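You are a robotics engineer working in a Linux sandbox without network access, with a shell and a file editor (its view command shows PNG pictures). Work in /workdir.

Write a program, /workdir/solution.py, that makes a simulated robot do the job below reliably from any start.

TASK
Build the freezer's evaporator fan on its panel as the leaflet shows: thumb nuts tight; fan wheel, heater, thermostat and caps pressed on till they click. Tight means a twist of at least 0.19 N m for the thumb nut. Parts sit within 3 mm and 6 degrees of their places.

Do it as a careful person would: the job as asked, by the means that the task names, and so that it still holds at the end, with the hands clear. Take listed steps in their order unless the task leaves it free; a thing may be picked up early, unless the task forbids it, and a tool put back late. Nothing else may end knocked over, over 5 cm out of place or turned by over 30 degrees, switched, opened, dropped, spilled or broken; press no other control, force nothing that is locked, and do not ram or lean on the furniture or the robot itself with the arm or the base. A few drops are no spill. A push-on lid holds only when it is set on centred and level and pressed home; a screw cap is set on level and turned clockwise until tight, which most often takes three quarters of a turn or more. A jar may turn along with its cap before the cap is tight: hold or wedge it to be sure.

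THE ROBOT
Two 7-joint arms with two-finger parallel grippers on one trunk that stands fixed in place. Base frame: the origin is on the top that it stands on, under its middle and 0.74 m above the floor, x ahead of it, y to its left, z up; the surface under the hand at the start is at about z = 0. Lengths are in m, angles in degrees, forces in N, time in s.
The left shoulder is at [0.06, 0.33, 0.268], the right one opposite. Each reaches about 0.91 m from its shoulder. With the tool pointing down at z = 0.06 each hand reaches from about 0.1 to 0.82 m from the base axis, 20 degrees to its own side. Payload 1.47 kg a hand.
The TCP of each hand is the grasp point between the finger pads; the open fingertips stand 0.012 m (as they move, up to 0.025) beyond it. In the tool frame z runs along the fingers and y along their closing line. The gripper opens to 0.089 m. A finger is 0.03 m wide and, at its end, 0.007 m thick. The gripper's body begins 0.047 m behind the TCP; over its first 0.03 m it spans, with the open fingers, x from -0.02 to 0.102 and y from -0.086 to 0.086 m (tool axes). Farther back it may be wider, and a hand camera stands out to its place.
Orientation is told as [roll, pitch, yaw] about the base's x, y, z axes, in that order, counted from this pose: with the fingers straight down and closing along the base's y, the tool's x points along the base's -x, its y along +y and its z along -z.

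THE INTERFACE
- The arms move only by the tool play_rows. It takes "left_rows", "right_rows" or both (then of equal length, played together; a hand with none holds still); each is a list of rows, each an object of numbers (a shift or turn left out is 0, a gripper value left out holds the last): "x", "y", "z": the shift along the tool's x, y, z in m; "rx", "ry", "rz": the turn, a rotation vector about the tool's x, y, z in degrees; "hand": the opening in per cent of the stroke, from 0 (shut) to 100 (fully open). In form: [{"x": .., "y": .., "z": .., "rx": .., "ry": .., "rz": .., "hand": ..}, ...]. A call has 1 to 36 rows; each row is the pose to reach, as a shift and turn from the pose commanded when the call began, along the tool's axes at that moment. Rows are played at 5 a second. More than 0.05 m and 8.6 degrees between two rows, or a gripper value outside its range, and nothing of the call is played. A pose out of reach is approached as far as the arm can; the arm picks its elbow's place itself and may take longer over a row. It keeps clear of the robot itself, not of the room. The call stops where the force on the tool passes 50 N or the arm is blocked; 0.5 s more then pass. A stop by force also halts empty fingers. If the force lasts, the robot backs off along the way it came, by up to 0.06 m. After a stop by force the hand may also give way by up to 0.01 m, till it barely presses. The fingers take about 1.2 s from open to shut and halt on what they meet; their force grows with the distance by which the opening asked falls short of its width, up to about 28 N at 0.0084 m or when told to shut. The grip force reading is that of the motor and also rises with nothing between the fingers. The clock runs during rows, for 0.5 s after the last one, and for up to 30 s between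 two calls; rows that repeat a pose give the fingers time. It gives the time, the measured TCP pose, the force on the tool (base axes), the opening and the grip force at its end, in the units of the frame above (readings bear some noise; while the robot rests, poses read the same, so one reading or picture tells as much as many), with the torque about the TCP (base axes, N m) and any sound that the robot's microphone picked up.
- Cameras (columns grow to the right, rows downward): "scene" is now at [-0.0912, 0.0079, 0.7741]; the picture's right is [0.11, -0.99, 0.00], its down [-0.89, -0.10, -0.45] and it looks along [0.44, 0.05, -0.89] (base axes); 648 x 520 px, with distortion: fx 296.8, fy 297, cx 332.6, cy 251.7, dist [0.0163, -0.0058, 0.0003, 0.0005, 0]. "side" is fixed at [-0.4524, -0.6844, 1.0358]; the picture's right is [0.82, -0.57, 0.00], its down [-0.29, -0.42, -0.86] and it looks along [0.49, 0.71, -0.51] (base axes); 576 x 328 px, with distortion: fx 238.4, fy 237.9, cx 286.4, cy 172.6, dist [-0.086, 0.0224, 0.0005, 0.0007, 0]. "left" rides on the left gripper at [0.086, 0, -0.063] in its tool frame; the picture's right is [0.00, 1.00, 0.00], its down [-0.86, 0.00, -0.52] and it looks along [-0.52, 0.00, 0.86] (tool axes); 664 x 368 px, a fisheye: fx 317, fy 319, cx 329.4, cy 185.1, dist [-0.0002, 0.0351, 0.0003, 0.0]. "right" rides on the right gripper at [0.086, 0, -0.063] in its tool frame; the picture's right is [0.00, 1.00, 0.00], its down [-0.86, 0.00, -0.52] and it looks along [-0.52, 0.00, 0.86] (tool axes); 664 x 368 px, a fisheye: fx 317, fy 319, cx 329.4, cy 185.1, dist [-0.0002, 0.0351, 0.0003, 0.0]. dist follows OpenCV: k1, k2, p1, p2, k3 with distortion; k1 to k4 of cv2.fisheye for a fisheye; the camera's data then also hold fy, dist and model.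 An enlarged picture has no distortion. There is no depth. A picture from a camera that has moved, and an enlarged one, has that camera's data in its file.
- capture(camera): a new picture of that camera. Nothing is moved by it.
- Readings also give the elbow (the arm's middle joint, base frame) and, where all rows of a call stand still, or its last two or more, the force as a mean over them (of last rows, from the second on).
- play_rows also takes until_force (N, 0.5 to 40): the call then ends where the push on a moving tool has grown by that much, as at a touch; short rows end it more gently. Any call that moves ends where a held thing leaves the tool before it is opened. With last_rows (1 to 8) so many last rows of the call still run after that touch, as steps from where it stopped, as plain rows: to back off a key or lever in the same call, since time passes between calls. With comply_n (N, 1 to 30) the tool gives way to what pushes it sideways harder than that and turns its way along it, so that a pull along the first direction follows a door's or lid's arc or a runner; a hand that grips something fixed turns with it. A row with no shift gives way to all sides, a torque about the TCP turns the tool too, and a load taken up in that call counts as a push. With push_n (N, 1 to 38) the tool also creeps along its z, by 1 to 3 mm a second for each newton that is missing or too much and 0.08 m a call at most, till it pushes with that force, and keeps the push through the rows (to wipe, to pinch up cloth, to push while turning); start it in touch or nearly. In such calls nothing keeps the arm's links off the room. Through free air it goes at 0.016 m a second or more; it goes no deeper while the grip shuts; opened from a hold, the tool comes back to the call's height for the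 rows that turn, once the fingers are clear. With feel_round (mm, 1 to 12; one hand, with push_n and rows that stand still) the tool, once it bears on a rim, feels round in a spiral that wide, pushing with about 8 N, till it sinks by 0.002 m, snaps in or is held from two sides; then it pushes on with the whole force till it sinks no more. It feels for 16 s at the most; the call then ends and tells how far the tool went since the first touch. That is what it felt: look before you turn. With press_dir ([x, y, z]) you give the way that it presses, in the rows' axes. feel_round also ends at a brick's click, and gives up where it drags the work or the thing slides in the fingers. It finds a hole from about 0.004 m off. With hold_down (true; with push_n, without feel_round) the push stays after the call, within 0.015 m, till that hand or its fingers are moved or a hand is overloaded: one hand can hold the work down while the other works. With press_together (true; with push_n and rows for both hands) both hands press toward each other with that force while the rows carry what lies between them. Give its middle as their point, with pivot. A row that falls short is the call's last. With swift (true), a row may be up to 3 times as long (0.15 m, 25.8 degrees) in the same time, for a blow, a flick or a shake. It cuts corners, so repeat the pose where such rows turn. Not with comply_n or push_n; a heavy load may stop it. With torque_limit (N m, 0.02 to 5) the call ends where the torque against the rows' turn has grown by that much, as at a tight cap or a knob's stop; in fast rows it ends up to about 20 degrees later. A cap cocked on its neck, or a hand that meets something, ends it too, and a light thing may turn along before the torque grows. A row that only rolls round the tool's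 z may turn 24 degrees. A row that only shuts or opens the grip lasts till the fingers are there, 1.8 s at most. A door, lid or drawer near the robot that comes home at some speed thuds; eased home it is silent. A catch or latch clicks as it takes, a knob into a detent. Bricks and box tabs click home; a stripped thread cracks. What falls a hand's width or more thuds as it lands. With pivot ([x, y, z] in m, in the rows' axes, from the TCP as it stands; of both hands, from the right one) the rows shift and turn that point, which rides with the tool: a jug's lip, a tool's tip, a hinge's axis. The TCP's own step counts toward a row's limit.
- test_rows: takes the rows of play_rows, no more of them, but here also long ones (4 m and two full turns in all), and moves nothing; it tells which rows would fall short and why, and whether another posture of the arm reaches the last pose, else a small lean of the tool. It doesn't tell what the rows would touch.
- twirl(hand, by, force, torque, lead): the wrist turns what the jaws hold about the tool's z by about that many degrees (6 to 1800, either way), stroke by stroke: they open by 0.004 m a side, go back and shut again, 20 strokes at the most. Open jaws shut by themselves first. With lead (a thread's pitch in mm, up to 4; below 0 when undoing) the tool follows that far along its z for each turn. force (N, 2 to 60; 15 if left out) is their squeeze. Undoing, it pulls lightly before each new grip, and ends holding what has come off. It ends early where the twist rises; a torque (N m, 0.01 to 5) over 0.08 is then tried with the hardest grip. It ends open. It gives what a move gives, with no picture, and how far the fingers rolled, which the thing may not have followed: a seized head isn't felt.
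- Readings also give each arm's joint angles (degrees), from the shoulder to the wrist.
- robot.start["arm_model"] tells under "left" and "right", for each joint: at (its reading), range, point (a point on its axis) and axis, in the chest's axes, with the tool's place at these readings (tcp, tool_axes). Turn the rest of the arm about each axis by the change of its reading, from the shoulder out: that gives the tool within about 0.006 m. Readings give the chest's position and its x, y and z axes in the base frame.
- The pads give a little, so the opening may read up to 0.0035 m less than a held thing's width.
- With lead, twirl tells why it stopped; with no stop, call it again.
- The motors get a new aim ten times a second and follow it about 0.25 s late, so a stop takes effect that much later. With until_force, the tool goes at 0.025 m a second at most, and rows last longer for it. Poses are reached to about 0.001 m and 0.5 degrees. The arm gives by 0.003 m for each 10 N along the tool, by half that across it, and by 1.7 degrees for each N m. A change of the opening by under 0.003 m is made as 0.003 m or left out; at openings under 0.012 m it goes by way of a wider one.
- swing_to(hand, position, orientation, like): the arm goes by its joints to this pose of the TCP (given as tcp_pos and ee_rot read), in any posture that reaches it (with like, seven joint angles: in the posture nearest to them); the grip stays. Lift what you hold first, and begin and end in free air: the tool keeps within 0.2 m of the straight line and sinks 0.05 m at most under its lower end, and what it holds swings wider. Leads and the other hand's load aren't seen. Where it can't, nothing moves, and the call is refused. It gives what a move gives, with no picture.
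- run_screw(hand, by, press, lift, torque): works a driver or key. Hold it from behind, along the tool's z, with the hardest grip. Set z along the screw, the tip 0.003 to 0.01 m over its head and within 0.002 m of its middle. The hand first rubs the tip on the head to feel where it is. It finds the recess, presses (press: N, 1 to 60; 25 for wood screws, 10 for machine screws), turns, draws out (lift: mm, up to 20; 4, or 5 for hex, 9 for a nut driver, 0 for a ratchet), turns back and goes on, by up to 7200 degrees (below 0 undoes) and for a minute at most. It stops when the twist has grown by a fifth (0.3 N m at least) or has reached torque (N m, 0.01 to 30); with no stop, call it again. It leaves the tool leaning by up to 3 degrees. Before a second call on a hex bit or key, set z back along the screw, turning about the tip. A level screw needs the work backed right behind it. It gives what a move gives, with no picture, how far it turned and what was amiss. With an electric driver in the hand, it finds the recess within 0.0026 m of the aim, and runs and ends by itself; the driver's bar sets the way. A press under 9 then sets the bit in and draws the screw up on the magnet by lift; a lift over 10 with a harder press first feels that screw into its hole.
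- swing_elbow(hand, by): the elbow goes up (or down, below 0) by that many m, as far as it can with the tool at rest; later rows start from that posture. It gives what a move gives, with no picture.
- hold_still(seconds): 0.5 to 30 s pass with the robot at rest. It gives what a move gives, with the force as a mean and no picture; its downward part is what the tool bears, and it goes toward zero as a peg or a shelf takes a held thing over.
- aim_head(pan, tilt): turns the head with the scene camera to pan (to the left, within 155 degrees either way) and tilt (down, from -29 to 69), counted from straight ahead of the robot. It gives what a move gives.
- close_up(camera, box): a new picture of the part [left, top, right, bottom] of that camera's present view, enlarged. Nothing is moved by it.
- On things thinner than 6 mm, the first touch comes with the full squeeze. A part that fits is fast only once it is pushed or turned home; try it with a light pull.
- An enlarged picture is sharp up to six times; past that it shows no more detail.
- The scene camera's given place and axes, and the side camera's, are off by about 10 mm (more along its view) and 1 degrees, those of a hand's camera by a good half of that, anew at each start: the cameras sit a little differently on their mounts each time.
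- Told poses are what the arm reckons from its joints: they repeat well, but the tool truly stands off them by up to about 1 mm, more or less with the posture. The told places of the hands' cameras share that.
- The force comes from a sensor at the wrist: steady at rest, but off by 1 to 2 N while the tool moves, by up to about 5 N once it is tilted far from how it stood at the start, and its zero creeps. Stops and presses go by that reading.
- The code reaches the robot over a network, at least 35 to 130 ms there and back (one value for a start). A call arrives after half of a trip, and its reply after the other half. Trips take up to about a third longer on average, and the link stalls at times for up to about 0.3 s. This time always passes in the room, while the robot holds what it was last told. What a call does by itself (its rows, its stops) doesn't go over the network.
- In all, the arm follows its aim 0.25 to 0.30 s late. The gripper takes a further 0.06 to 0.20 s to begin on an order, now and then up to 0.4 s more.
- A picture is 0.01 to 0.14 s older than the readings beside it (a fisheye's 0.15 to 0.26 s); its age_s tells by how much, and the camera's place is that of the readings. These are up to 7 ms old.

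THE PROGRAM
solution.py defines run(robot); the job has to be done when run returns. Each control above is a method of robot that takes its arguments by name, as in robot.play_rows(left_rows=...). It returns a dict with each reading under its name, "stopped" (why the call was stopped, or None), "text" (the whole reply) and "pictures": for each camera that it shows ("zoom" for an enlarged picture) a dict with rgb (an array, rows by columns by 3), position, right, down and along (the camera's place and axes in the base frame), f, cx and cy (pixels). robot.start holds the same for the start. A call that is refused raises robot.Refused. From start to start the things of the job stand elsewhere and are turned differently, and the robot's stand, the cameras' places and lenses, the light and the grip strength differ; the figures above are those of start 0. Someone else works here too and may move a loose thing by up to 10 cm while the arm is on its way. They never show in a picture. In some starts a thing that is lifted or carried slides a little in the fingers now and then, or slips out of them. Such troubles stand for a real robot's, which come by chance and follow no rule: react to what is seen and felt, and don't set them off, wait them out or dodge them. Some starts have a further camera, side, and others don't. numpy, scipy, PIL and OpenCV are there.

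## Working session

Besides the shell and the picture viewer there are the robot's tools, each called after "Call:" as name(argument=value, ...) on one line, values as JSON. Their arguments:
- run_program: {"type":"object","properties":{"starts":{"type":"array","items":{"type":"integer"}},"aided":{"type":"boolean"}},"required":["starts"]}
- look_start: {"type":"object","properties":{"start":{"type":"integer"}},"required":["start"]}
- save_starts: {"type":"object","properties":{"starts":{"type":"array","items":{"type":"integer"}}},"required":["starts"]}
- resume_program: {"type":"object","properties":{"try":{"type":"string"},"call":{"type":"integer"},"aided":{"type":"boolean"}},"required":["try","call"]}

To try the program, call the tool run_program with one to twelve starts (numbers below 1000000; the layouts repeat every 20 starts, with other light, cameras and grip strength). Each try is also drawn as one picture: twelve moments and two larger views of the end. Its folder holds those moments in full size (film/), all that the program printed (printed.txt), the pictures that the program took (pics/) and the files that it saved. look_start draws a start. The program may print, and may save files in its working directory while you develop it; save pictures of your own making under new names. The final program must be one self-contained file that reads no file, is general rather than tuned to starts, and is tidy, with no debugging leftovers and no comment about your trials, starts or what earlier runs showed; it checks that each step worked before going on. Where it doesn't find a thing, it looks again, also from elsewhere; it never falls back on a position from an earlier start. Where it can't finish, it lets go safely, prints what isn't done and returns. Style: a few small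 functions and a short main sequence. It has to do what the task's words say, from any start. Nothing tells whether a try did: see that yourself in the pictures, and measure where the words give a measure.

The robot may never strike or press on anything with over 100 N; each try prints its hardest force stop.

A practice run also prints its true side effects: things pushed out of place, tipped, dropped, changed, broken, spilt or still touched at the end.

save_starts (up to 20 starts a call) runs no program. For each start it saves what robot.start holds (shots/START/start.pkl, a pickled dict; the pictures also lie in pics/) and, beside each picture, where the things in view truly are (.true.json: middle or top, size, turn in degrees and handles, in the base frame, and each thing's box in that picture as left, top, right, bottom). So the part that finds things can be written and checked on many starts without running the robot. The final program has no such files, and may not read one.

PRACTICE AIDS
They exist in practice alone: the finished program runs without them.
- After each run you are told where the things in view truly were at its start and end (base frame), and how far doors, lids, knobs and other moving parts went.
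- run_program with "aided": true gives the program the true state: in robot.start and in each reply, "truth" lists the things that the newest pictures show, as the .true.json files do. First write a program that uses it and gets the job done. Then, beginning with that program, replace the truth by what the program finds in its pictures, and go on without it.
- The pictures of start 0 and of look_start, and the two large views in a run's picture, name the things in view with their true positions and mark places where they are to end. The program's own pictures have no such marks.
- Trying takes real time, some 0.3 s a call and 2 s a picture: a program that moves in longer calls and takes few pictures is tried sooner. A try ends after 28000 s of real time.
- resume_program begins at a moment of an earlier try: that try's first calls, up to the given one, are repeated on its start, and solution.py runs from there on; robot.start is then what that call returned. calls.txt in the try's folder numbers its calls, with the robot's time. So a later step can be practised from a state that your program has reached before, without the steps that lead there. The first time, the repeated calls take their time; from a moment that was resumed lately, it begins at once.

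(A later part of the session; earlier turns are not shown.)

```bash
cd /workdir && cat src/c_parts.py src/d_hand.py
```

```text
# ---------------------------------------------------------------- the panel and its parts

# The panel's frame lies under the fan's axis; its x points to the heater, its y to the motor's coil.
PILLARS = [(x, y) for x in (-64, 64) for y in (-64, 64)]
STUDS = [(-46, 0), (46, 0)]
SIDES = (-1, 1)
PLATE = (-89, 199, -94.3, 94.3, 1.4, 11.4)


def panel_shape(with_outline):
    def strip(x, y0, y1, z0, z1):
        return [((x, y0, z0), (x, y0, z1)), ((x, y0, z1), (x, y1, z1)), ((x, y1, z1), (x, y1, z0))]

    guides = [line for s in SIDES for line in strip(30.9 * s, 31, 44.9, 12, 39.5)]
    clips = [line for a in SIDES for b in SIDES for line in strip(127 + 10.3 * a, 61.1 * b, 70.9 * b, 13.4, 31.9)]
    return Shape(
        cylinders=[(*p, 7.37, 12, 116, 5.93) for p in PILLARS] + [(*p, 3, 116, 142.8) for p in PILLARS]
        + [(*p, 3, 12, 86.9) for p in STUDS] + [(0, 0, 16, 12, 17.1), (171, 30, 14.5, 12, 19.8)],
        boxes=[(-26, 26, 30.1, 45.9, 12, 25.2), (119.2, 134.8, 76.2, 79.9, 12, 28.6),
               (119.2, 134.8, -79.9, -76.2, 12, 28.6)],
        circles=[(0, 0, 12.55, 17.1), (171, 30, 10.3, 19.8)] + [(*p, 1.65, 145) for p in PILLARS]
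        + [(*p, 1.95, 88.3) for p in STUDS],
        lines=guides + clips + Shape(boxes=[PLATE] * with_outline).lines,
        bulk=[(*PLATE[:5], 9), (25.5, 30.5, 31.5, 44.5, 11, 36), (-30.5, -25.5, 31.5, 44.5, 11, 36),
              (118, 136, 61.5, 71, 11, 25), (118, 136, -71, -61.5, 11, 25)])


def tube(radius, height, bore):
    return Shape([(0, 0, radius, 0, height)], circles=[(0, 0, bore, 0), (0, 0, bore, height)])


def nut_shape(faceted):
    if not faceted:
        return Shape([(0, 0, 6.9, 0, 3.9), (0, 0, 12.7, 4, 14)], circles=[(0, 0, 3.3, 0), (0, 0, 3.3, 14)])
    corners = [(12.93 * np.cos(a), 12.93 * np.sin(a)) for a in np.radians(range(0, 361, 30))]
    lines = [((*a, z), (*b, z)) for a, b in zip(corners, corners[1:]) for z in (4, 14)]
    return Shape([(0, 0, 6.9, 0, 3.9)], circles=[(0, 0, 3.3, 0), (0, 0, 3.3, 14)], lines=lines, bulk=[(0, 0, 12.6, 4, 14)])


def wheel_shape():
    outline = [(11.8, -25.7, 3), (35, -35.6, 3), (44, -35.9, 3)] + [(50, 32.8 * k, 10 + 7 * k) for k in np.linspace(-1, 1, 7)]
    outline += [(44, 35.9, 17), (35, 35.6, 17), (11.8, 25.7, 17)]
    blades = [[moved(upright(yaw=a + blade), (r, 0, z)) for r, a, z in outline] for blade in range(0, 360, 90)]
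    return Shape([(0, 0, 11.8, 16, 29)], lines=[line for b in blades for line in zip(b, b[1:])], bulk=[(0, 0, 49, 0, 2.5)])


def guard_shape():
    return Shape([(0, 0, 15.1, 0, 16)] + [(*p, 8, 0, 4) for p in PILLARS], circles=[(*p, 3.7, 4) for p in PILLARS],
                 hoops=[(r, 4.5, 1.25) for r in (29.4, 43.4, 57.4)],
                 rods=[((0.19 * x, 0.19 * y, 2), (0.9 * x, 0.9 * y, 2), 2.2) for x, y in PILLARS])


PANEL, PANEL_DETAILS = panel_shape(True), panel_shape(False)


@dataclass(eq=False)
class Part:
    name: str
    shape: Shape
    colour: str
    patch: tuple          # radius and height of a circle on its top that has this colour
    size: float           # the radius that takes it all in
    width: float          # between the fingers
    tips: float           # the height to which the fingertips go
    period: int = 0       # the turn after which it looks the same; 0 if round
    turns: tuple = tuple(range(0, 360, 15))   # the turns against it with which the tool can hold it
    shifts: tuple = (0, -5, 5, -10, 10)   # how far off the fingers' middle it may be held, the best first
    lean: float = 0       # how the tool leans to take it
    centre: float = 0     # how far along its x the fingers' middle goes
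    rest: float = 0       # how high its origin is over the surface that it waits on
    share: float = 0.62   # how much of its outline a picture of it shows at the least
    rubber: bool = False
    large: bool = False


SPACER = Part("spacer", tube(7, 56, 3.5), "white", (5.3, 56), 7, 14, 32)
BUSH = Part("bush", tube(12, 14, 4.85), "black", (8.5, 14), 12, 24, 6, rubber=True)
NUT = Part("thumb nut", nut_shape(True), "gold", (8, 14), 13, 25.5, 3)
GROMMET = Part("grommet", tube(8, 12, 3.5), "red", (5.8, 12), 8, 16, 2, rubber=True)
CAP = Part("cap", Shape([(0, 0, 7.5, 0, 16), (0, 0, 7.4, 16, 19, 4.5)], circles=[(0, 0, 3.4, 0)]), "white", (2.5, 19), 7.5, 15, 3)
THERMOSTAT = Part("thermostat", Shape([(0, 0, 9.95, 0, 7.5), (0, 0, 11.4, 7.5, 19.5)]), "orange", (6, 20), 11.5, 23, 9.5)
WHEEL = Part("fan wheel", wheel_shape(), "white", (6, 30), 50, 23.6, 19, 90, large=True)
GUARD = Part("guard", guard_shape(), "black", (8, 16), 99, 30, 7, 90, large=True)
STRAP = Part("strap", Shape(boxes=[(-57.85, 57.85, -11.9, 11.9, -0.4, 9)], circles=[(0, 0, 4.4, 9)] + [(*p, 3.65, 9) for p in STUDS]),
             "blue", (8, 9), 59, 24, 2, 180, (0, 180), large=True)
HEATER = Part("heater", Turned(Shape([(0, 0, 6.1, -58, 58), (0, 0, 6.9, 58, 74.7), (0, 0, 6.9, -74.7, -58)]), pose(turn=(90, 0, 0))),
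              "tan", (2.5, 5.5), 75, 12, -5, 180, (90, 270), rest=7, large=True)
MOTOR = Part("motor", Shape([(0, 0, 16, 33, 37, 12), (0, 0, 4.5, 37, 46), (0, 0, 2.45, 47, 89.5)],
                            [(-24, 24, -22, 24.3, 13.5, 32.8), (17, 23.9, 24.3, 45.8, 13.3, 32.7), (-23.9, -17, 24.3, 45.8, 13.3, 32.7),
                             (15, 17, 24.5, 50, 9.2, 36.8), (-17, -15, 24.5, 50, 9.2, 36.8)],
                            bulk=[(-15, 15, 26, 47, 11, 35), (0, 0, 12, 9, 13), (0, 0, 4.5, 0, 9)]),
             "any", (8, 37), 55, 4.9, 54, 360, (0, 180), rest=3, large=True)
HOLDERS = {SPACER: Shape([(0, 0, 2.5, 0, 27)]), MOTOR: Shape([(0, 0, 19, -3, 9)], [(-15, 15, 31, 45, -3, 11)])}


def toppled(part):
    """What a small part is like on its side, with its foot toward x, and on its head."""
    length, reversible = part.patch[1], part in (SPACER, BUSH, GROMMET)
    shape, middle = (nut_shape(False), 9) if part is NUT else (part.shape, length / 2)
    on_side = replace(part, shape=Turned(shape, pose((middle, 0, part.width / 2), (0, -90, 0))),
                      patch=(3, part.width), size=max(length, part.width) / 2, tips=1.2, shifts=(4,), lean=-20, share=0.5,
                      period=180 if reversible else 360, turns=(0, 180) if reversible else (0,))
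    if part is SPACER:
        on_side.shifts, on_side.lean = (0, -7, -14), -30
    if part is BUSH:
        on_side.colour = "dark"
    on_head = replace(part, shape=Turned(part.shape, pose((0, 0, length), (0, 180, 0))), patch=(5.3, length),
                      tips=2, shifts=(4,), lean=-30)
    return [] if part.large else [on_side] if reversible else [on_side, on_head]


COLOURS = {
    "any": lambda r, g, b: True,
    "white": lambda r, g, b: min(r, g, b) > 0.72 * max(r, g, b) and g > 70,
    "black": lambda r, g, b: min(r, g, b) > 0.6 * max(r, g, b) - 8,
    "dark": lambda r, g, b: 0.6 * max(r, g, b) - 8 < min(r, g, b) < 85,
    "gold": lambda r, g, b: b < 0.75 * g and 0.7 * g < r < 1.5 * g,
    "red": lambda r, g, b: r > 1.4 * max(g, b),
    "orange": lambda r, g, b: r > 1.1 * g > 1.2 * b,
    "blue": lambda r, g, b: b > 1.25 * r and b > 1.1 * g,
    "tan": lambda r, g, b: r > 0.95 * b,
}

# The leaflet's steps: a part, its seat on the panel, the height at which it has to be lined up with it,
# what makes it fast, and the height of the motor's shaft if it has to get over that first.
Step = namedtuple("Step", "part seat entry hold shaft", defaults=["nothing", 0])
STEPS = [
    *[Step(SPACER, upright(*p, 12), 88.3) for p in STUDS],
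    Step(BUSH, upright(0, 0, 12), 17, "ring"),
    Step(MOTOR, upright(0, 0, 17), 26),
    Step(BUSH, upright(0, 0, 54), 63, shaft=108),
    Step(STRAP, upright(0, 0, 68), 88.3, shaft=108),
    *[Step(NUT, upright(*p, 77), 88.3, "thread") for p in STUDS],
    Step(WHEEL, upright(0, 0, 93), 108, "click"),
    Step(THERMOSTAT, upright(171, 30, 13), 21, "click"),
    Step(HEATER, upright(127, 0, 27.5), 38, "click"),
    *[Step(GROMMET, upright(*p, 116), 145) for p in PILLARS],
    Step(GUARD, upright(0, 0, 129.3), 145),
    *[Step(CAP, upright(*p, 133.1), 145, "click") for p in PILLARS],
]


# ---------------------------------------------------------------- the arms

CARRY = 245   # the TCP's height when it travels
DOWN = np.diag([-1.0, 1, -1, 1])   # the tool's axes with the fingers straight down
MOUNT = np.array([[0, -0.8562, -0.5166, 86], [1, 0, 0, 0], [0, -0.5166, 0.8562, -64], [0, 0, 0, 1]])
LINKS = [(0, 0, 0), (0, 0, 293), (52.5, 0, 0), (-77.4, 0, 342.5), (0, 0, 0), (-76, 0, 97), (0, 0, 149.8)]
WRIST_STAGES = [(0, 40), (50, 20), (100, 17), (145, 10), (160, -30)]
JOINT_RANGE = np.array([[-168, 168], [-109, 111], [-168, 168], [4, 176], [-168, 168], [-88, 171], [-168, 168]])


def finger_length(gap):
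    """How far the fingertips stand beyond the TCP."""
    return np.sqrt(55 ** 2 - (gap / 2 - 9) ** 2) - 30


def gripper(gap):
    """The gripper's bulk in the tool frame."""
    g, tip = gap / 2, finger_length(gap)
    finger = [(-15, 15, g, g + thick, tip - upper, tip - lower)
              for lower, upper, thick in ((0, 10, 9), (10, 28, 15), (28, 44, 22), (44, 56, 29), (56, 100, max(41, 55 - g)))]
    other = [(x0, x1, -y1, -y0, z0, z1) for x0, x1, y0, y1, z0, z1 in finger]
    body = [(-22, 22, -48, 48, -75, -48), (-50, 38, -45, 45, -125, -75), (38, 70, -12, 12, -100, -70), (70, 102, -14, 14, -85, -48)]
    return finger + other + body


def tool_pose(side, joints):
    T = pose((60, 330 * side, 268))
    for k, (angle, link) in enumerate(zip(joints, LINKS)):
        T = T @ pose(turn=(0, angle, 0) if k % 2 else (0, 0, -side * angle)) @ pose(link)
    return T @ upright(yaw=180)


def postures(side, T, flipped):
    """Joint angles that give the tool pose T, with the wrist on the shoulder's side of the tool or, flipped, beyond it."""
    def about_y(a):
        return pose(turn=(0, np.degrees(a), 0))[:3, :3]

    upper, fore = np.array([52.5, 0, 293]), np.array([-77.4, 0, 342.5])
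    shoulder, axis = np.array([60, 330 * side, 268]), T[:3, 2]
    outward = (T[:3, 3] - shoulder) * (1, 1, 0)
    if flipped and np.linalg.norm(outward) > 300:
        return []
    outward = unit(outward - axis * (outward @ axis))
    offset = -0.866 * outward + 0.5 * side * np.cross(outward, axis) if flipped else outward
    span = T[:3, 3] - 246.8 * axis - 76 * offset - shoulder
    bend = (span @ span - upper @ upper - fore @ fore) / (2 * np.linalg.norm(upper) * np.linalg.norm(fore))
    q4 = np.arccos(np.clip(bend, -1, 1)) + np.arctan2(upper[0], upper[2]) - np.arctan2(fore[0], fore[2])
    local = about_y(-q4) @ upper + fore
    cosine = local[2] / np.hypot(span @ axis, span @ offset)
    if max(abs(bend), abs(cosine)) >= 1:
        return []
    found, R6 = [], np.c_[-offset, np.cross(offset, axis), axis]
    for elbow in SIDES:
        a = np.arctan2(span @ offset, span @ axis) + elbow * np.arccos(cosine)
        forearm = np.cos(a) * axis + np.sin(a) * offset
        normal = (span - local[2] * forearm) / local[0]
        R4 = np.c_[normal, np.cross(forearm, normal), forearm]
        R3, M, N = R4 @ about_y(-q4), R4.T @ R6, R6.T @ T[:3, :3]
        for s in SIDES:
            q = np.degrees([np.arctan2(s * R3[1, 2], s * R3[0, 2]), s * np.arccos(np.clip(R3[2, 2], -1, 1)),
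                            np.arctan2(s * R3[2, 1], -s * R3[2, 0]), q4, np.arctan2(-M[0, 1], M[1, 1]),
                            np.arctan2(-M[2, 0], M[2, 2]), np.arctan2(-N[1, 0], -N[0, 0])])
            q[::2] *= -side
            if np.all(q > JOINT_RANGE[:, 0]) and np.all(q < JOINT_RANGE[:, 1]):
                found.append(q)
    return sorted(found, key=lambda q: abs(q[2]))


class Hand:
    """One arm with its gripper and camera."""

    def __init__(self, robot, name):
        self.robot, self.name, self.side = robot, name, 1 if name == "left" else -1
        self.reply, self.mount = robot.start, MOUNT
        self.aim, self.parked = self.pose, False   # the pose that was last commanded
        self.part = self.held = None   # what it holds, and that part's pose in the tool frame
        self.gauged, self.clicked = None, False   # the part's fit when it was gripped, and whether it has clicked since

    def call(self, control, **arguments):
        """Runs a control; returns why it was stopped, or None."""
        self.reply = getattr(self.robot, control)(**arguments)
        self.listen(self.reply)
        if self.part and self.gap < self.part.width / 2:
            self.part, self.aim = None, self.pose
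            raise Setback("the part slipped out of the fingers")
        return self.reply["stopped"] or ("out of reach" if "out of reach" in self.reply["text"] else None)

    def listen(self, reply):
        self.clicked |= "snap" in reply["text"] or "click" in reply["text"]
        return reply

    def read(self, key):
        return np.array(self.reply[f"{self.name}_{key}"])

    @property
    def pose(self):
        turn = Rotation.from_euler("xyz", self.read("ee_rot"), degrees=True)
        return pose(1000 * self.read("tcp_pos"), turn.as_rotvec(degrees=True)) @ DOWN

    @property
    def gap(self):
        return 1000 * float(self.read("finger_gap"))

    @property
    def flipped(self):
        return abs(self.read("joint angles")[4]) > 100

    def reach(self, T):
        """How far a pose is from this arm's shoulder, seen from above."""
        return np.hypot(T[0, 3] - 60, T[1, 3] - 330 * self.side)

    def rows(self, goal, step=40.0):
        way = as_vector(inverse(self.aim) @ goal)
        n = min(35, int(max(np.linalg.norm(way[:3]) / step, np.linalg.norm(way[3:5]) / 6, abs(way[5]) / 6)) + 1)
        way[:3] /= 1000
        rows = [dict(zip(("x", "y", "z", "rx", "ry", "rz"), (way * min(k, n) / n).tolist())) for k in range(1, n + 2)]
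        return {f"{self.name}_rows": rows}

    def move(self, goal, step=40.0, **options):
        stopped = self.call("play_rows", **self.rows(goal, step), **options)
        self.aim = self.pose if stopped or "push_n" in options else goal
        return stopped

    def lift(self, by, step=40.0, **options):
        return self.move(raised(self.aim, by), step, **options)

    def work(self, control, **arguments):
        """Runs a control that moves the tool by itself; returns why it was stopped, or None."""
        stopped = self.call(control, **arguments)
        self.aim = self.pose
        return stopped

    def can_move(self, goal):
        return "short" not in self.robot.test_rows(**self.rows(goal))["text"]

    def open(self, gap):
        for _ in range(3):
            if not self.call("play_rows", **{f"{self.name}_rows": [{"hand": min(100.0, gap / 0.889)}]}):
                return
            self.aim = self.pose

    def swing_to(self, goal, joints):
        turn = Rotation.from_matrix((goal @ DOWN)[:3, :3]).as_euler("xyz", degrees=True)
        try:
            self.call("swing_to", hand=self.name, position=(goal[:3, 3] / 1000).tolist(), orientation=turn.tolist(),
                      like=[float(q) for q in joints])
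        except self.robot.Refused:
            return False
        self.aim, self.parked = goal if apart(self.pose, goal) < 2 else self.pose, False
        return apart(self.pose, goal) < 5

    def change_sides(self):
        """Takes the wrist to the tool's other side, with the arm drawn in and the hand raised."""
        for roll, pitch in WRIST_STAGES[::-1 if self.flipped else 1]:
            joints = (0, -60, 0, 150, roll, pitch, 0)
            self.swing_to(tool_pose(self.side, joints), joints)

    def swing(self, goal, flipped=False):
        """Goes to a pose through free air; tells whether it got there."""
        options = postures(self.side, goal, flipped)
        if options and flipped != self.flipped:
            self.change_sides()
        if not options or flipped != self.flipped:
            return False
        return self.swing_to(goal, options[0]) or self.can_move(goal) and not self.move(goal)

    def look(self, middle=None, size=None):
        """An enlarged picture of so many mm round a point, or of as much as one takes in."""
        time.sleep(0.2)
        camera, centre, half = self.pose @ self.mount, np.array([329.4, 185.1]), 184
        if middle is not None:
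            p = moved(inverse(camera), middle)
            centre = centre + 318 * np.arctan2(np.hypot(*p[:2]), p[2]) * unit(p[:2])
            half = np.clip(318 * np.arctan(size / 2 / np.linalg.norm(p)), 50, 184)
        centre = np.clip(centre, half, np.array([664, 368]) - half)
        box = [int(v) for v in np.r_[centre - half, centre + half]]
        picture = self.listen(self.robot.close_up(camera=self.name, box=box))["pictures"]["zoom"]
        gap = max(self.gap, self.part.width) if self.part else self.gap
        return View(picture, camera, [(Shape(bulk=gripper(gap)[:10]), self.pose)])
```

```bash
cd /workdir && cat src/e_bench.py src/g_main.py
```

```text
# ---------------------------------------------------------------- finding things

TRAY, RIM = 4, 14   # the heights of the trays' floors and rims
ABOVE = np.array([0, 0, 500.0])
TILES = np.array([(x, y) for x in range(100, 600, 90) for y in range(-630, 700, 90)])
LOOKOUTS = [(330, 330, 90), (330, -230, 270), (330, 460, 90), (330, -110, 270), (330, 200, 90), (330, -360, 270),
            (420, 330, 180), (420, -260, 180), (300, 420, 270), (300, -330, 90), (330, 60, 90), (330, 60, 270)]


@dataclass(eq=False)
class Thing:
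    part: Part
    pose: np.ndarray
    urgent: bool = False   # it sits askew on its seat
    phantom: bool = False   # a closer look did not show it
    heading: tuple = (0, 0, 0)   # the tool's x axis when the hand came for it


class Bench:
    """What is known of the work."""

    def __init__(self):
        self.panel, self.done = None, []   # the panel's pose and the steps that are done
        self.loose, self.taken = [], []   # things that wait, and things as they lay before they were taken
        self.failed = []   # things as they were thought to lie when a go with them failed
        self.upset = set()   # the names of the parts that may have fallen
        self.trays = {}   # for each side: half the tray's length and width, and its pose
        self.bumps = []   # openings and tool poses at which the fingers were blocked

    def mounted(self):
        return [(step.part.shape, self.panel @ step.seat) for step in self.done]

    def solids(self, but=None):
        loose = [(thing.part.shape, thing.pose) for thing in self.loose if thing is not but]
        return [(PANEL, self.panel)] + self.mounted() + loose

    def known(self, part):
        return [thing for thing in self.loose if thing.part.name == part.name]

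    def holders(self):
        return [(HOLDERS[thing.part], thing.pose) for thing in self.taken if thing.part in HOLDERS]

    def failures(self, thing):
        return [other for other in self.failed if other.part.name == thing.part.name and apart(other.pose, thing.pose) < thing.part.size]

    def in_tray(self, T):
        return any((np.abs(inverse(tray) @ T)[:2, 3] < (a, b)).all() for a, b, tray in self.trays.values())

    def may_lean(self, part):
        """Whether such a part may have come to rest on something else."""
        return part.size > 20 and part.name in self.upset

    def missing(self):
        """The kinds of parts of which fewer are known than are still needed."""
        needed = [step.part for step in STEPS[len(self.done):]]
        return [part for part in dict.fromkeys(needed) if len(self.known(part)) < needed.count(part)]


def level(T):
    return upright(*T[:2, 3], 0, yaw_of(T))


def fit_panel(view, bench, start, rough, others=(), least=80):
    """The panel's pose in a picture, or None if it isn't near start."""
    def others_at(T):
        return [(step.part.shape, T @ step.seat) for step in bench.done] + list(others)

    if rough:
        start = fit([view], PANEL, level(start), (8, 8, rough, 0.5, 0.5, 3), 6, others_at(start)).pose
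    found = fit([view], PANEL_DETAILS, start, (1.5, 1.5, 1, 0.25, 0.25, 0.5), 1.5, others_at(start), raised(start, 80))
    return found.pose if found.share > 0.45 and found.count > least else None


def search_panel(view, bench, middle, radius, others=()):
    mounted = [(step.part.shape, step.seat) for step in bench.done]
    for _, start in search(view, PANEL, np.eye(4), middle, radius, range(0, 360, 3), 4, mounted):
        found = fit_panel(view, bench, start, 4, others)
        if found is not None:
            return found


def hover(hand, x, y, z=CARRY, prefer=180):
    """Brings the hand over a place, with its camera turned about the way that is preferred."""
    yaws = sorted(range(0, 360, 15), key=lambda yaw: abs(wrapped(yaw - prefer)))
    return any(hand.swing(upright(x, y, z, yaw) @ DOWN) for yaw in yaws)


def find_panel(hand, bench):
    for x, y, yaw in ((310, 70, 90), (310, 70, 270), (310, 170, 180), (310, -30, 180), (400, 70, 90), (240, 70, 270)):
        if hover(hand, x, y, 320, yaw):
            found = search_panel(hand.look(), bench, (x, y), 220)
            if found is not None:
                bench.panel = found
                return
    raise Trouble("the panel was not found")


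def solve_mount(seen, panel):
    """The camera's mount and the panel's pose that best explain pairs of a tool pose and the panel's pose to the camera."""
    def solution(v):
        return pose(v[:3], v[3:6]) @ MOUNT, level(panel) @ pose((*v[6:8], 0), v[8:])

    def errors(v):
        mount, place = solution(v)
        wrong = [as_vector(inverse(place @ upright(z=80)) @ tool @ mount @ T @ upright(z=80)) for tool, T in seen]
        return np.r_[(np.array(wrong) / (0.2, 0.2, 0.3, 0.08, 0.08, 0.08)).ravel(), v[:6] / (5, 5, 5, 0.6, 0.6, 0.6)]

    return solution(least_squares(errors, np.zeros(11), loss="soft_l1").x)


def calibrate(hand, bench):
    """Finds how the camera sits on the hand, from pictures of the panel while the wrist turns."""
    x, y = bench.panel[:2, 3]
    outward, shots = np.degrees(np.arctan2(y - 330 * hand.side, x - 60)), []
    for turn in (45, 135, 225, 315):
        goal = upright(x, y, CARRY, outward + turn) @ DOWN
        hand.move(goal) if shots else hand.swing(goal)
        shots.append((hand.pose, hand.look()))
    for _ in range(4):
        seen = []
        for tool, view in shots:
            view.camera = tool @ hand.mount
            found = fit_panel(view, bench, bench.panel, 4)
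            found = search_panel(view, bench, (x, y), 130) if found is None else found
            if found is not None:
                seen.append((tool, inverse(view.camera) @ found))
        if len(seen) < 2:
            raise Trouble("the panel could not be measured")
        hand.mount, bench.panel = solve_mount(seen, bench.panel)


def has_colour(view, part, T, known=False):
    """Whether a part's top has its colour. Glare bleaches it: that passes for a thing that is known to be there."""
    radius, height = part.patch
    a = np.arange(12) * np.pi / 6
    colour = view.colour(moved(T, np.c_[radius * np.cos(a), radius * np.sin(a), 0 * a + height]))
    tinged = part.colour in ("gold", "orange") and colour[2] < 0.93 * colour[0]
    return COLOURS[part.colour](*colour) or colour.max() > 240 and (known or tinged)


def share_in_sight(view, part, T, others):
    """How much of a part's outline the picture would show."""
    eye = moved(inverse(T), view.camera[:3, 3])
    points = part.shape.edges(eye, 3)[0]
    return view.shows(moved(T, points[~part.shape.hides(points, eye, -0.2)]), others).mean()


def fit_part(views, part, starts, slack, reach, others, frame=None, give=0.01):
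    """The best fit of a part from any of these starts; slack leaves out the turn about its axis."""
    spins, turn = ((0, 10, -10), 13) if part is NUT else ((0,), 170 / part.size if part.period else 0.01)
    found = max((fit(views, part.shape, start @ upright(yaw=spin), (*slack, turn), reach, others, frame, give)
                 for start in starts for spin in spins), key=merit)
    spun = 0 if part.period else yaw_of(inverse(starts[0]) @ found.pose)
    return found._replace(pose=found.pose @ upright(yaw=-spun))


def fit_loose(view, bench, thing, doubt=-0.07):
    """The fit of a loose thing near its pose, or None if the picture doesn't show it there."""
    part, others = thing.part, bench.solids(but=thing)
    flat = [raised(level(thing.pose), TRAY + part.rest)] * bench.may_lean(part)
    found = fit_part([view], part, [thing.pose] + flat, (3, 3, 1.5, 0.1, 0.1), 3, others)
    for reach in (3, 5, 2) if bench.may_lean(part) else ():
        freer = fit_part([view], part, [found.pose], (6, 6, 8, 8, 8), reach, others)
        found = freer if freer.share > found.share + 0.04 and freer.pose[2, 3] > -2 else found
    sunk = part is NUT and found.pose[2, 3] < TRAY * bench.in_tray(found.pose) - 3   # as one on its head seems to be
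    if found.share > part.share + doubt and found.count > 15 and not sunk and has_colour(view, part, found.pose, thing in bench.loose):
        return found


def overlaps(part, T, solids):
    points = part.shape.edges(ABOVE, 4)[0]
    points = moved(T, np.vstack([points] + [points * (0.5, 0.5, 0) + (0, 0, z) for z in (2, 4, 8)]))
    return any(shape.distances(moved(inverse(place), points)).min() < -1.2 for shape, place in solids)


def find_trays(view, bench):
    """Notes where a teal tray is, if the picture shows more of it than is known."""
    r, g, b = cv2.GaussianBlur(view.rgb, (0, 0), 1.2).transpose(2, 0, 1)
    teal = (np.minimum(g, b) > 1.35 * r + 3) & (b < 1.35 * g) & (g < 1.35 * b)
    teal = cv2.morphologyEx(teal.astype(np.uint8), cv2.MORPH_OPEN, np.ones((5, 5), np.uint8))
    for outline in cv2.findContours(teal, cv2.RETR_EXTERNAL, cv2.CHAIN_APPROX_SIMPLE)[0]:
        (x, y), (length, width), yaw = cv2.minAreaRect(view.on_level(outline[:, 0], RIM)[:, :2].astype(np.float32))
        a, b, _ = bench.trays.get(y > 0, (80, 80, None))
        if 4.2 * a * b < length * width and max(length, width) < 340:
            bench.trays[y > 0] = (length / 2, width / 2, upright(x, y, 0, yaw))


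def guesses(view, bench, part, tiles):
    """Rough poses in which a picture may show a part round these places."""
    def best(stances, middles, radius):
        found = [(score, T) for stance in stances for middle in middles
                 for score, T in search(view, part.shape, stance, middle, radius, yaws, cell, most=30 if part.lean else 4)
                 if score > 0.3 and (not part.lean or has_colour(view, part, T))]
        return [T for _, T in sorted(found, key=lambda guess: -guess[0])[:12]]

    cell, standing = 3 if part.large else 1.5, upright(z=TRAY + part.rest)
    yaws = np.arange(0, part.period or 1, 110 * cell / part.size)
    poses = best([standing], tiles, 46)
    if part.lean:
        poses = [T @ upright(yaw=turn) for T in poses for turn in range(0, part.period or 1, 90)]
    if poses and part is MOTOR and bench.may_lean(part):
        leans = [(tilt * np.cos(a), tilt * np.sin(a), 0) for tilt in (12, 24, 36) for a in np.radians(np.arange(0, 360, 720 / tilt))]
        poses += best([standing @ pose(turn=lean) for lean in leans], [poses[0][:2, 3]], 40)
    return poses


def sightings(view, bench, part, tiles):
    """Where a picture shows a part round these places: pairs of a score and a thing."""
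    for start in guesses(view, bench, part, tiles):
        if part.name in bench.upset and overlaps(part, start, [(PANEL, bench.panel)]):
            sight = start[:3, 3] - view.camera[:3, 3]
            start = pose(sight * (PLATE[5] - TRAY) / sight[2]) @ start
        thing = Thing(part, start)
        doubt = 0.04 * sum(other.phantom for other in bench.failures(thing))
        doubt += 0.8 - part.share if part.lean and not bench.in_tray(start) else 0
        found = not overlaps(part, start, bench.solids()) and fit_loose(view, bench, thing, doubt)
        if found and share_in_sight(view, part, found.pose, bench.solids()) > 0.6:
            yield found.share - doubt, Thing(part, found.pose)


def candidates(view, bench, name, tiles):
    """The sightings of a kind of part, in any way that it may lie, the best first."""
    part = next(step.part for step in STEPS if step.part.name == name)
    stances = [part] + toppled(part) * (name in bench.upset)
    return sorted((pair for stance in stances for pair in sightings(view, bench, stance, tiles)), key=lambda pair: -pair[0])


def survey(hand, bench):
    """Brings the list of loose parts up to date with what the hand's camera sees."""
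    view, middle = hand.look(), hand.pose[:2, 3]
    find_trays(view, bench)
    for thing in list(bench.loose):
        near = np.hypot(*(thing.pose[:2, 3] - middle)) < 150
        if near and share_in_sight(view, thing.part, thing.pose, bench.solids(but=thing)) > 0.6:
            found = fit_loose(view, bench, thing)
            if found:
                thing.pose = found.pose
            else:
                bench.loose.remove(thing)
    pixels = view.project(np.c_[TILES, np.zeros(len(TILES))])[0] / view.rgb.shape[1::-1]
    tiles = TILES[(np.abs(pixels - 0.5) < 0.6).all(1) & (np.hypot(*(TILES - middle).T) < 230)]
    for part in sorted(bench.missing(), key=lambda part: -part.size):
        for _, thing in candidates(view, bench, part.name, tiles):
            if part in bench.missing() and not overlaps(thing.part, thing.pose, bench.solids()):
                bench.loose.append(thing)


# ---------------------------------------------------------------- the job

def park(hand):
    if not hand.parked:
        withdraw(hand)
        hand.parked = hover(hand, 240, 520 * hand.side, 300)


def call_up(hands, hand):
    """Gets the other arm out of this one's way."""
    park(next(other for other in hands if other is not hand))
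    return hand


def get_ready(hands, bench):
    left, right = hands
    find_panel(call_up(hands, right), bench)
    for hand in (right, left):
        calibrate(call_up(hands, hand), bench)
        x, y, yaw = next(place for place in LOOKOUTS if place[1] * hand.side > 0)
        hover(hand, x, y, CARRY, yaw)
        survey(hand, bench)


def locate(hands, bench, part):
    """The loose part of this kind that is easiest to get at; looks round till one is known."""
    def rank(thing):
        return not thing.urgent, 30 * len(bench.failures(thing)) + awkwardness(bench, thing, replace(thing.part, shifts=(0,)))

    for _ in range(2):
        for x, y, yaw in sorted(LOOKOUTS, key=lambda place: hands[place[1] < 100].parked):
            if not bench.known(part) and hover(call_up(hands, hands[y < 100]), x, y, CARRY, yaw):
                survey(hands[y < 100], bench)
        if bench.known(part):
            return min(bench.known(part), key=rank)
        bench.upset.add(part.name)
    raise Trouble(f"no {part.name} was found")


def clear(hand, bench):
    """Gets the hand up and empty."""
    for _ in range(3):
        try:
            withdraw(hand)
            return hand.part and put_down(hand, bench)
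        except Setback:
            pass


def attempt(hand, bench, step, thing):
    """One go at a step: with a loose thing or, without one, at a part that may be on its seat already."""
    try:
        if not thing:
            finish(hand, bench, step, visit(hand, bench, step))
        elif thing.part is step.part:
            make_room(hand, bench, thing)
            take(hand, bench, thing)
            finish(hand, bench, step, put_on(hand, bench, step))
        else:
            stand_up(hand, bench, thing, step.part)
    except Setback as setback:
        print(f"{step.part.name}: {setback}")
        bench.upset.add(step.part.name)
        bench.failed += [replace(thing)] if thing else []
        clear(hand, bench)
        if step.part in bench.missing():
            survey(hand, bench)


def do_step(hands, bench, step):
    done, taken = len(bench.done), len(bench.taken)
    for go in range(1, 16):
        thing, seat = locate(hands, bench, step.part), bench.panel @ step.seat
        nearer, farther = sorted(hands, key=lambda hand: max(hand.reach(thing.pose), hand.reach(seat) * (thing.part is step.part)))
        hand = call_up(hands, nearer if go % 4 else farther)
        attempt(hand, bench, step, thing)
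        if hand.part:
            break
        if len(bench.done) == done and len(bench.taken) > taken and step.part in bench.missing():
            attempt(call_up(hands, min(hands, key=lambda hand: hand.reach(seat))), bench, step, None)
        if len(bench.done) > done:
            return
    raise Trouble(f"the {step.part.name} could not be put on")


def run(robot):
    hands, bench = [Hand(robot, "left"), Hand(robot, "right")], Bench()
    try:
        get_ready(hands, bench)
        for step in STEPS:
            do_step(hands, bench, step)
        print("The fan is built.")
    except (Trouble, robot.Refused) as trouble:
        print(f"Stopped: {trouble}. Not put on:", ", ".join(step.part.name for step in STEPS[len(bench.done):]))
    for hand in hands:
        clear(hand, bench)
        park(hand)
```

```bash
cd /workdir && cat src/f_work.py
```

```text
# ---------------------------------------------------------------- choosing a way to hold

ROBOT = Shape(bulk=[(60, 330, 62, 0, 350), (60, -330, 62, 0, 350), (0, 0, 55, 0, 80), (0, 0, 84, 80, 108), (0, 0, 35, 108, 800)])
PARKED_ARM = Shape(bulk=[(0, 0, 140, 0, 350)])
LEAFLET = Shape(bulk=[(0, 200, -230, 230, -50, 450)])
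OPENING, RELEASE = 9, 6   # how much wider than a part the jaws stand to take it, and to let it go


def obstacles(bench, but=None):
    """What a hand must keep off. The leaflet leans back somewhere behind the panel."""
    corners = moved(bench.panel, [(x, y, 0) for x in PLATE[:2] for y in PLATE[2:4]])
    leaflet = pose((max(500, corners[:, 0].max() + 15), corners[:, 1].mean(), 0), (0, 15, 0))
    rims = [(Shape(bulk=[(-a, a, -b, 7 - b, 0, RIM), (-a, a, b - 7, b, 0, RIM), (-a, 7 - a, -b, b, 0, RIM), (a - 7, a, -b, b, 0, RIM)]), T)
            for a, b, T in bench.trays.values()]
    bumps = [(Shape(bulk=gripper(gap)[0:10:5]), raised(T, -10)) for gap, T in bench.bumps]
    return bench.solids(but) + bench.holders() + rims + bumps + [(ROBOT, np.eye(4)), (LEAFLET, leaflet)]


def crowding(T, gap, solids):
    """A cost that grows as the gripper's underside, or the back of the wrist, comes close to things."""
    underside = [(x, y, z1) for x0, x1, y0, y1, _, z1 in gripper(gap)
                 for x in np.linspace(x0, x1, int(x1 - x0) // 4 + 2) for y in np.linspace(y0, y1, int(y1 - y0) // 4 + 2)]
    wrist = [(-52 * np.cos(a), 52 * np.sin(a), z) for a in np.radians(range(-90, 91, 15)) for z in range(-90, -330, -12)]
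    points = moved(T, underside + wrist * int(tilt_of(T) < 140))
    distances = np.concatenate([shape.distances(moved(inverse(place), points)) for shape, place in solids])
    return 100 * np.exp(-np.maximum(distances, -6) / 2).sum()


def overhead(T):
    return raised(T, CARRY - T[2, 3])


def arrive(hand, goals, gap, solids, dislike=lambda T: 0):
    """Brings the hand over the best of these poses, in a posture in which it can go down to it; returns which."""
    options, solids = [], solids + [(PARKED_ARM, upright(60, -330 * hand.side))]
    for k, goal in enumerate(goals):
        cost = crowding(goal, gap, solids) + dislike(goal) + 2 * (180 - tilt_of(goal))
        for flipped in (False, True):
            joints = [postures(hand.side, T, flipped) for T in (goal, overhead(goal))]
            if all(joints):
                roll, spin = joints[0][0][[4, 6]]
                strain = 12 * (spin / 170) ** 4 + 15 * abs(np.sin(np.radians(roll))) + 20 * (flipped != hand.flipped)
                options.append((cost + strain, k, flipped))
    for _, k, flipped in sorted(options)[:30]:
        margin = pose(2.5 * unit((60, 330 * hand.side, 0) - goals[k][:3, 3] * (1, 1, 0)))
        if hand.swing(overhead(goals[k]), flipped) and hand.can_move(margin @ goals[k]):
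            return k
    raise Setback("the arm can't get there")


def grips(part, leans=None):
    """Poses of the tool that hold a part, in the part's frame."""
    return [upright(part.centre, 0, part.tips + 15 * abs(np.sin(np.radians(lean))), turn) @ pose((shift, 0, 0), (0, lean, 0))
            @ upright(z=finger_length(part.width)) @ DOWN
            for turn in part.turns for lean in leans or [part.lean] for shift in part.shifts]


def awkwardness(bench, thing, way):
    """How hard it is to get the fingers round a thing, taken as the part way."""
    solids = obstacles(bench, thing)
    return min(crowding(thing.pose @ grip, way.width + OPENING, solids) for grip in grips(way))


# ---------------------------------------------------------------- the part in the hand

def look_at(hand, part, T, margin, aside=0):
    middle = moved(T, (0, 0, part.patch[1] / 2)) + aside * hand.pose[:3, 1]
    return hand.look(middle, 2 * (max(part.size, part.patch[1] / 2) + margin))


def fit_held(hand, bench, margin, slides):
    """The held part's fit, in the tool frame, begun from where these slides between the fingertips would have left it."""
    part, tips = hand.part, upright(z=finger_length(hand.part.width) - 5)
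    views = [look_at(hand, part, hand.pose @ hand.held, margin, aside) for aside in ((-50, 50) if part.size > 80 else (0,))]
    starts = [hand.pose @ tips @ slide @ inverse(tips) @ hand.held for slide in slides]
    reach, give = (2, 12) if part.rubber else (1.5, 0.01)
    found = fit_part(views, part, starts, (2, 0.7, 2, 0.5, 2), reach, bench.solids(), hand.pose @ tips, give)
    return found._replace(pose=inverse(hand.pose) @ found.pose)


def gauge_held(hand, bench):
    """Measures a part that has just been gripped, which may have rolled it; tells whether it was recognised."""
    rolls = [upright(x) for x in ((0,) if hand.part.large else (0, -2.5, 2.5, -5, 5))]
    hand.gauged = fit_held(hand, bench, 10, rolls)
    hand.held = hand.gauged.pose
    return hand.gauged.share > 0.4


def measure_held(hand, bench):
    """Measures how the part sits between the fingers, unless too much of it is hidden."""
    found = fit_held(hand, bench, 8, [upright(yaw=twist) for twist in ((0, 2, -2, 4, -4) if hand.part is GUARD else (0,))])
    if found.count < 0.4 * hand.gauged.count:
        return
    if found.share < 0.8 * hand.gauged.share:
        slides = [pose((x, 0, z), (0, turn, 0)) for x in range(-6, 7, 3) for z in range(-9, 10, 3) for turn in (-10, 0, 10)]
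        wider = fit_held(hand, bench, 18, slides)
        found = wider if wider.share > found.share + 0.08 else found
    recognised = found.share > 0.55 * hand.gauged.share
    if recognised:
        hand.held = found.pose
    if not recognised or tilt_of(hand.held) < 155:
        hand.open(0)
        raise Setback("the part has shifted too far in the fingers")


def approach(hand, bench, thing):
    """Brings the open fingers just over a loose thing and measures it; returns the grip."""
    def dislike(T):
        off_centre = moved(inverse(T) @ thing.pose, (0, 0, part.tips))[0] / part.shifts[-1]
        return 50 * off_centre ** 2 + 10 * sum(T[:3, 0] @ other.heading > 0.8 for other in bench.failures(thing))

    part, gap = thing.part, thing.part.width + OPENING
    options = grips(part, (0, -12) if hand.reach(thing.pose) < 150 and part is not NUT and not part.lean else None)
    grip = options[arrive(hand, [thing.pose @ option for option in options], gap, obstacles(bench, thing), dislike)]
    planned, thing.heading = crowding(thing.pose @ grip, gap, obstacles(bench, thing)), hand.pose[:3, 0]
    survey(hand, bench)
    thing.phantom = thing not in bench.loose
    if thing.phantom or crowding(thing.pose @ grip, gap, obstacles(bench, thing)) > 2 * planned + 20:
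        raise Setback("things no longer lie as they did")
    hand.open(gap)
    hand.move(thing.pose @ raised(grip, 40), **({"until_force": 8} if planned > 100 else {}))
    view = look_at(hand, part, thing.pose, 15)
    found = fit_loose(view, bench, thing)
    bench.loose.remove(thing)
    if part.name in bench.upset and not part.large:
        for score, other in candidates(view, bench, part.name, [thing.pose[:2, 3]])[:1]:
            if not found or score > found.share + 0.02:
                bench.loose.append(other)
                raise Setback("the part lies otherwise than it seemed")
    if found:
        thing.pose = found.pose
    elif share_in_sight(view, part, thing.pose, bench.solids()) > 0.4:
        thing.phantom = True
        raise Setback("the part is not where it was")
    return grip


def take(hand, bench, thing):
    """Picks a loose thing up. Rubber is held lightly, so that its hole stays open."""
    part, grip = thing.part, approach(hand, bench, thing)
    if hand.move(thing.pose @ grip, 5, until_force=6) and apart(hand.pose, thing.pose @ grip) > (3 if part.lean else 2):
        bench.bumps.append((part.width + OPENING, hand.pose))
        raise Setback("the fingers did not get to the part")
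    hand.open(part.width - 2.5 if part.rubber else 0)
    hand.part, hand.held, hand.clicked = part, inverse(hand.pose) @ thing.pose, False
    bench.taken, bench.bumps = bench.taken + [thing], []
    if abs(hand.gap - part.width) > 4 or not gauge_held(hand, bench):
        let_go(hand)
        raise Setback("the fingers missed the part")
    if "force" in (hand.lift(20, 4, until_force=9) or ""):
        let_go(hand)
        raise Setback("the part is held fast")
    withdraw(hand)


def withdraw(hand):
    for forward in (0, 8, 16):
        if hand.aim[2, 3] < CARRY - 5:
            hand.move(upright(forward) @ overhead(hand.aim))


def let_go(hand):
    gap, hand.part = hand.part.width + RELEASE, None
    hand.open(gap)
    hand.lift(25, 10)


def free_spot(hand, bench):
    """A roomy place in the tray on this hand's side."""
    def worth(spot):
        room = min(a - abs(spot[0]), b - abs(spot[1]), np.hypot(*(outlines[:, :2] - spot).T).min())
        return min(room, 45) - 0.05 * abs(hand.reach(tray @ upright(*spot)) - 330)

    a, b, tray = bench.trays.get(hand.side > 0, (100, 100, level(bench.taken[-1].pose)))
    outlines = np.vstack([moved(inverse(tray) @ T, shape.edges(ABOVE, 5)[0]) for shape, T in bench.solids() + bench.holders()])
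    return tray @ upright(*max(((x, y) for x in np.linspace(-a, a, 31) for y in np.linspace(-b, b, 31)), key=worth), TRAY)


def put_down(hand, bench, lean=0, dislike=lambda T: 0):
    """Sets the held part down, feeling for the floor: a large one where it came from, a small one where there is room."""
    part, goals = hand.part, []
    place = next(thing.pose for thing in bench.taken if thing.part.name == part.name)
    if not part.large or hand.reach(place) > 600:
        place = free_spot(hand, bench)
    for turn in range(0, 360, part.period if part.large else 15):
        tool = upright(yaw=yaw_of(place @ upright(yaw=turn) @ inverse(hand.held) @ DOWN)) @ pose(turn=(0, lean, 0)) @ DOWN
        goals.append(pose(place[:3, 3] - (tool @ hand.held)[:3, 3]) @ tool)
    goal = goals[arrive(hand, goals, part.width + RELEASE, obstacles(bench), dislike)]
    hand.move(raised(goal, 45))
    hand.move(raised(goal, -6), 2, until_force=4)
    let_go(hand)
    withdraw(hand)
    hover(hand, *place[:2, 3])
    survey(hand, bench)


def make_room(hand, bench, thing):
    """Moves small things aside that keep the fingers from this one."""
    gap = thing.part.width + OPENING
    for _ in range(3):
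        solids = obstacles(bench, thing)
        best = min((thing.pose @ grip for grip in grips(thing.part)), key=lambda T: crowding(T, gap, solids))
        hindering = [other for other in bench.loose if other is not thing and not other.part.large
                     and crowding(best, gap, [(other.part.shape, other.pose)]) > 150]
        if not hindering:
            return
        take(hand, bench, hindering[0])
        put_down(hand, bench)


def stand_up(hand, bench, thing, part):
    """Gives a toppled part a quarter turn. If it lies where that can't be done, it is only moved to where it can."""
    lying = thing.part
    if lying.lean and awkwardness(bench, thing, lying) + 40 * len(bench.failures(thing)) > 70:
        across = replace(lying, lean=0, tips=2, turns=part.turns, shifts=np.array(part.shifts) * max(1, lying.size / 10))
        by_ends = replace(lying, lean=0, tips=2, turns=(90, 270), shifts=part.shifts, width=part.patch[1],
                          centre=moved(lying.shape.T, (0, 0, part.patch[1] / 2))[0])
        ways = [across] if len(lying.turns) > 2 else [replace(across, turns=(0, 180)), by_ends]
        thing.part = min(ways, key=lambda way: awkwardness(bench, thing, way))
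    take(hand, bench, thing)
    bench.failed = []
    if thing.part.lean:
        put_down(hand, bench, 60)
    else:
        put_down(hand, bench, 0, lambda T: awkwardness(bench, Thing(lying, T @ hand.held), lying))


# ---------------------------------------------------------------- putting it on

NUDGES = [(0, 0), (0, 0)] + [(r * np.cos(a), r * np.sin(a)) for r in (0.9, 1.7) for a in np.radians((0, 180, 60, 240, 120, 300))]


def measure_panel(hand, bench, rough=0):
    view, held = hand.look(), [(hand.part.shape, hand.pose @ hand.held)] if hand.part else []
    found = fit_panel(view, bench, bench.panel, rough, held, 25)
    if found is None:
        found = search_panel(view, bench, bench.panel[:2, 3], 130, held)
    if found is None:
        raise Setback("the panel is not where it was")
    bench.panel = found


def height(hand, bench):
    """The held part's height in the panel's frame."""
    return (inverse(bench.panel) @ hand.pose @ hand.held)[2, 3]


def over_seat(hand, bench, seat, z):
    """The tool's pose that has the held part at this height over a seat."""
    return bench.panel @ raised(seat, z - seat[2, 3]) @ inverse(hand.held)


def hidden_share(part, T, eye, solids):
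    """How much of a part's outline can't be seen from eye."""
    points = part.shape.edges(moved(inverse(T), eye), part.size / 6)[0]
    points = moved(T, points[~part.shape.hides(points, moved(inverse(T), eye), -0.2)])
    return np.any([shape.hides(moved(inverse(place), points), moved(inverse(place), eye), 1.5) for shape, place in solids], axis=0).mean()


def arrive_over_seat(hand, bench, step):
    """Brings the hand over a seat, turned so that it has room and sight; returns the seat, turned as the part would be."""
    def blindness(goal):
        T = raised(goal, max(step.entry, step.shaft) - step.seat[2, 3] + 2)
        facing_away = 1 + unit(moved(bench.panel, (20, 0, 0)) - goal[:3, 3]) @ goal[:3, 0]
        return 4 * facing_away + 80 * hidden_share(step.part, T @ hand.held, (T @ hand.mount)[:3, 3], solids)

    solids = obstacles(bench)
    seats = [step.seat @ upright(yaw=turn) for turn in range(0, 360, step.part.period or 10)]
    goals = [over_seat(hand, bench, seat, seat[2, 3]) for seat in seats]
    return seats[arrive(hand, goals, step.part.width + RELEASE, solids, blindness)]


def line_up(hand, bench, step, seat):
    """Brings the held part just over its seat."""
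    top = max(step.entry, step.shaft)
    for rough, z, pace, guard in ((1.5, top + 28, 40, {}), (0, top + 5, 8, {"until_force": 6})):
        measure_held(hand, bench)
        measure_panel(hand, bench, rough)
        if hand.move(over_seat(hand, bench, seat, z), pace, **guard):
            raise Setback("something is in the way")
    if step.shaft:
        hand.move(over_seat(hand, bench, seat, step.entry + 4), 3, until_force=5)
    if step.hold == "ring":
        hand.open(0)


def push_home(hand):
    """Pushes harder and harder till the part clicks."""
    for force in (12, 20, 28, 36):
        if not hand.clicked:
            hand.lift(-6 - 0.4 * force, 0.8, until_force=force)
    return hand.clicked


def wriggle(hand, bench, low):
    """Turns a nut to and fro under a light push till it has sunk over the stud's tip."""
    for turn in (-25, 25, -25, 25):
        if height(hand, bench) > low:
            hand.move(hand.pose @ hand.held @ upright(yaw=turn) @ inverse(hand.held), push_n=8)
    return height(hand, bench) < low


def slide_on(hand, bench, step, seat):
    """Lowers the held part onto its seat, trying round about it where the part is blocked."""
    low = seat[2, 3]
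    for nudge in NUDGES:
        measure_held(hand, bench)
        measure_panel(hand, bench)
        aim = upright(*nudge) @ seat
        for z, pace in ((step.entry + 1.5, 1), (max(step.entry - 4, low - 1), 0.8), (low + 3, 2.5), (low - 1.5, 0.8)):
            if z < height(hand, bench) and hand.move(over_seat(hand, bench, aim, z), pace, until_force=6):
                break
        if step.hold == "click" and push_home(hand):
            return
        if step.hold == "thread" and wriggle(hand, bench, low + 7):
            return
        if step.part.rubber and step.hold != "ring":
            measure_held(hand, bench)
        if step.hold in ("nothing", "ring") and height(hand, bench) < low + 2:
            return
        hand.move(over_seat(hand, bench, aim, step.entry + 4), 4)
    raise Setback("the part does not go on")


def put_on(hand, bench, step):
    """Puts the held part on and lets it go; returns its seat."""
    seat = arrive_over_seat(hand, bench, step)
    line_up(hand, bench, step, seat)
    slide_on(hand, bench, step, seat)
    let_go(hand)
    return seat


# ---------------------------------------------------------------- seeing that it sits right

def measure_seated(hand, bench, step, seat):
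    """The part's pose against its seat, or None if it isn't seen there."""
    measure_panel(hand, bench)
    T, part = bench.panel @ seat, step.part
    view = look_at(hand, part, raised(T, 3), 14)
    found = fit_part([view], part, [raised(T, z) for z in (0, 3, 6)], (1, 1, 2, 2, 2), 1.5, bench.solids())
    if found.share < 0.7:
        leans = [(0, 0), (12, 0), (-12, 0), (0, 12), (0, -12)][:1 if part.large else 5]
        starts = [raised(T, z) @ pose(turn=(*lean, 0)) for z in np.arange(0, step.entry - seat[2, 3] + 4, 3) for lean in leans]
        wider = fit_part([view], part, starts, (2, 2, 2, 4, 4), 2.5, bench.solids())
        found = wider if wider.share > found.share + 0.08 else found
    if found.share > 0.5 and found.count > 70:
        return inverse(T) @ found.pose


def sits_right(off, leeway=1.0):
    return off is not None and np.hypot(*off[:2, 3]) < 4 and off[2, 3] < 2.2 * leeway and tilt_of(off) < 4 * leeway


def fingertips_at(hand, bench, seat, z, gap):
    """The tool's pose, turned as it is now, with the fingertips this far over a seat."""
    turn = yaw_of(inverse(bench.panel @ seat) @ hand.pose @ DOWN)
    return bench.panel @ seat @ upright(z=z + finger_length(gap), yaw=turn) @ DOWN


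def tighten(hand, bench, step, seat):
    """Runs a nut down its stud till it has stood the twist twice in a row; returns its pose against its seat."""
    tight = 0
    for _ in range(12):
        off = measure_seated(hand, bench, step, seat)
        if off is None or np.hypot(*off[:2, 3]) > 4 or tight >= 2 and sits_right(off):
            return off
        hand.move(fingertips_at(hand, bench, seat, off[2, 3] + NUT.tips, NUT.width), 3, until_force=6)
        stopped = hand.work("twirl", hand=hand.name, by=720, force=15, torque=0.28, lead=1.5)
        tight = tight + 1 if "torque" in (stopped or "") else 0
    raise Trouble("a thumb nut does not get tight")


def press_down(hand, bench, step, seat, off):
    """Presses a part home with the fingertips."""
    top = step.part.patch[1]
    hand.open(8)
    hand.move(fingertips_at(hand, bench, seat, top + 6 + (6 if off is None else off[2, 3]), 8), 4, until_force=6)
    hand.move(fingertips_at(hand, bench, seat, top - 5, 8), 1.5, until_force=14)
    if step.hold == "click":
        push_home(hand)
    hand.move(fingertips_at(hand, bench, seat, top + 18, 8), 6)
    hand.open(step.part.width + RELEASE)


def finish(hand, bench, step, seat):
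    """Sees that a part which was let go is fast and sits right."""
    off = (tighten if step.hold == "thread" else measure_seated)(hand, bench, step, seat)
    if step.part.rubber and not sits_right(off, 0.6) or step.hold == "click" and off is not None and not hand.clicked:
        press_down(hand, bench, step, seat, off)
        off = measure_seated(hand, bench, step, seat)
    if off is None:
        raise Setback("the part is not on its seat")
    if not sits_right(off) or step.hold == "click" and not hand.clicked:
        bench.loose.append(Thing(step.part, bench.panel @ seat @ off, urgent=True))
        raise Setback("the part sits askew")
    withdraw(hand)
    bench.done.append(step)


def visit(hand, bench, step):
    """Brings the empty hand where it would be after it had put a part on; returns the seat."""
    hand.held = inverse(grips(step.part)[0])
    hand.open(step.part.width + OPENING)
    seat = arrive_over_seat(hand, bench, step)
    measure_panel(hand, bench, 1.5)
    hand.move(over_seat(hand, bench, seat, max(step.entry, step.shaft) + 25))
    hand.move(over_seat(hand, bench, seat, seat[2, 3] + 25), 5, until_force=5)
    return seat
```

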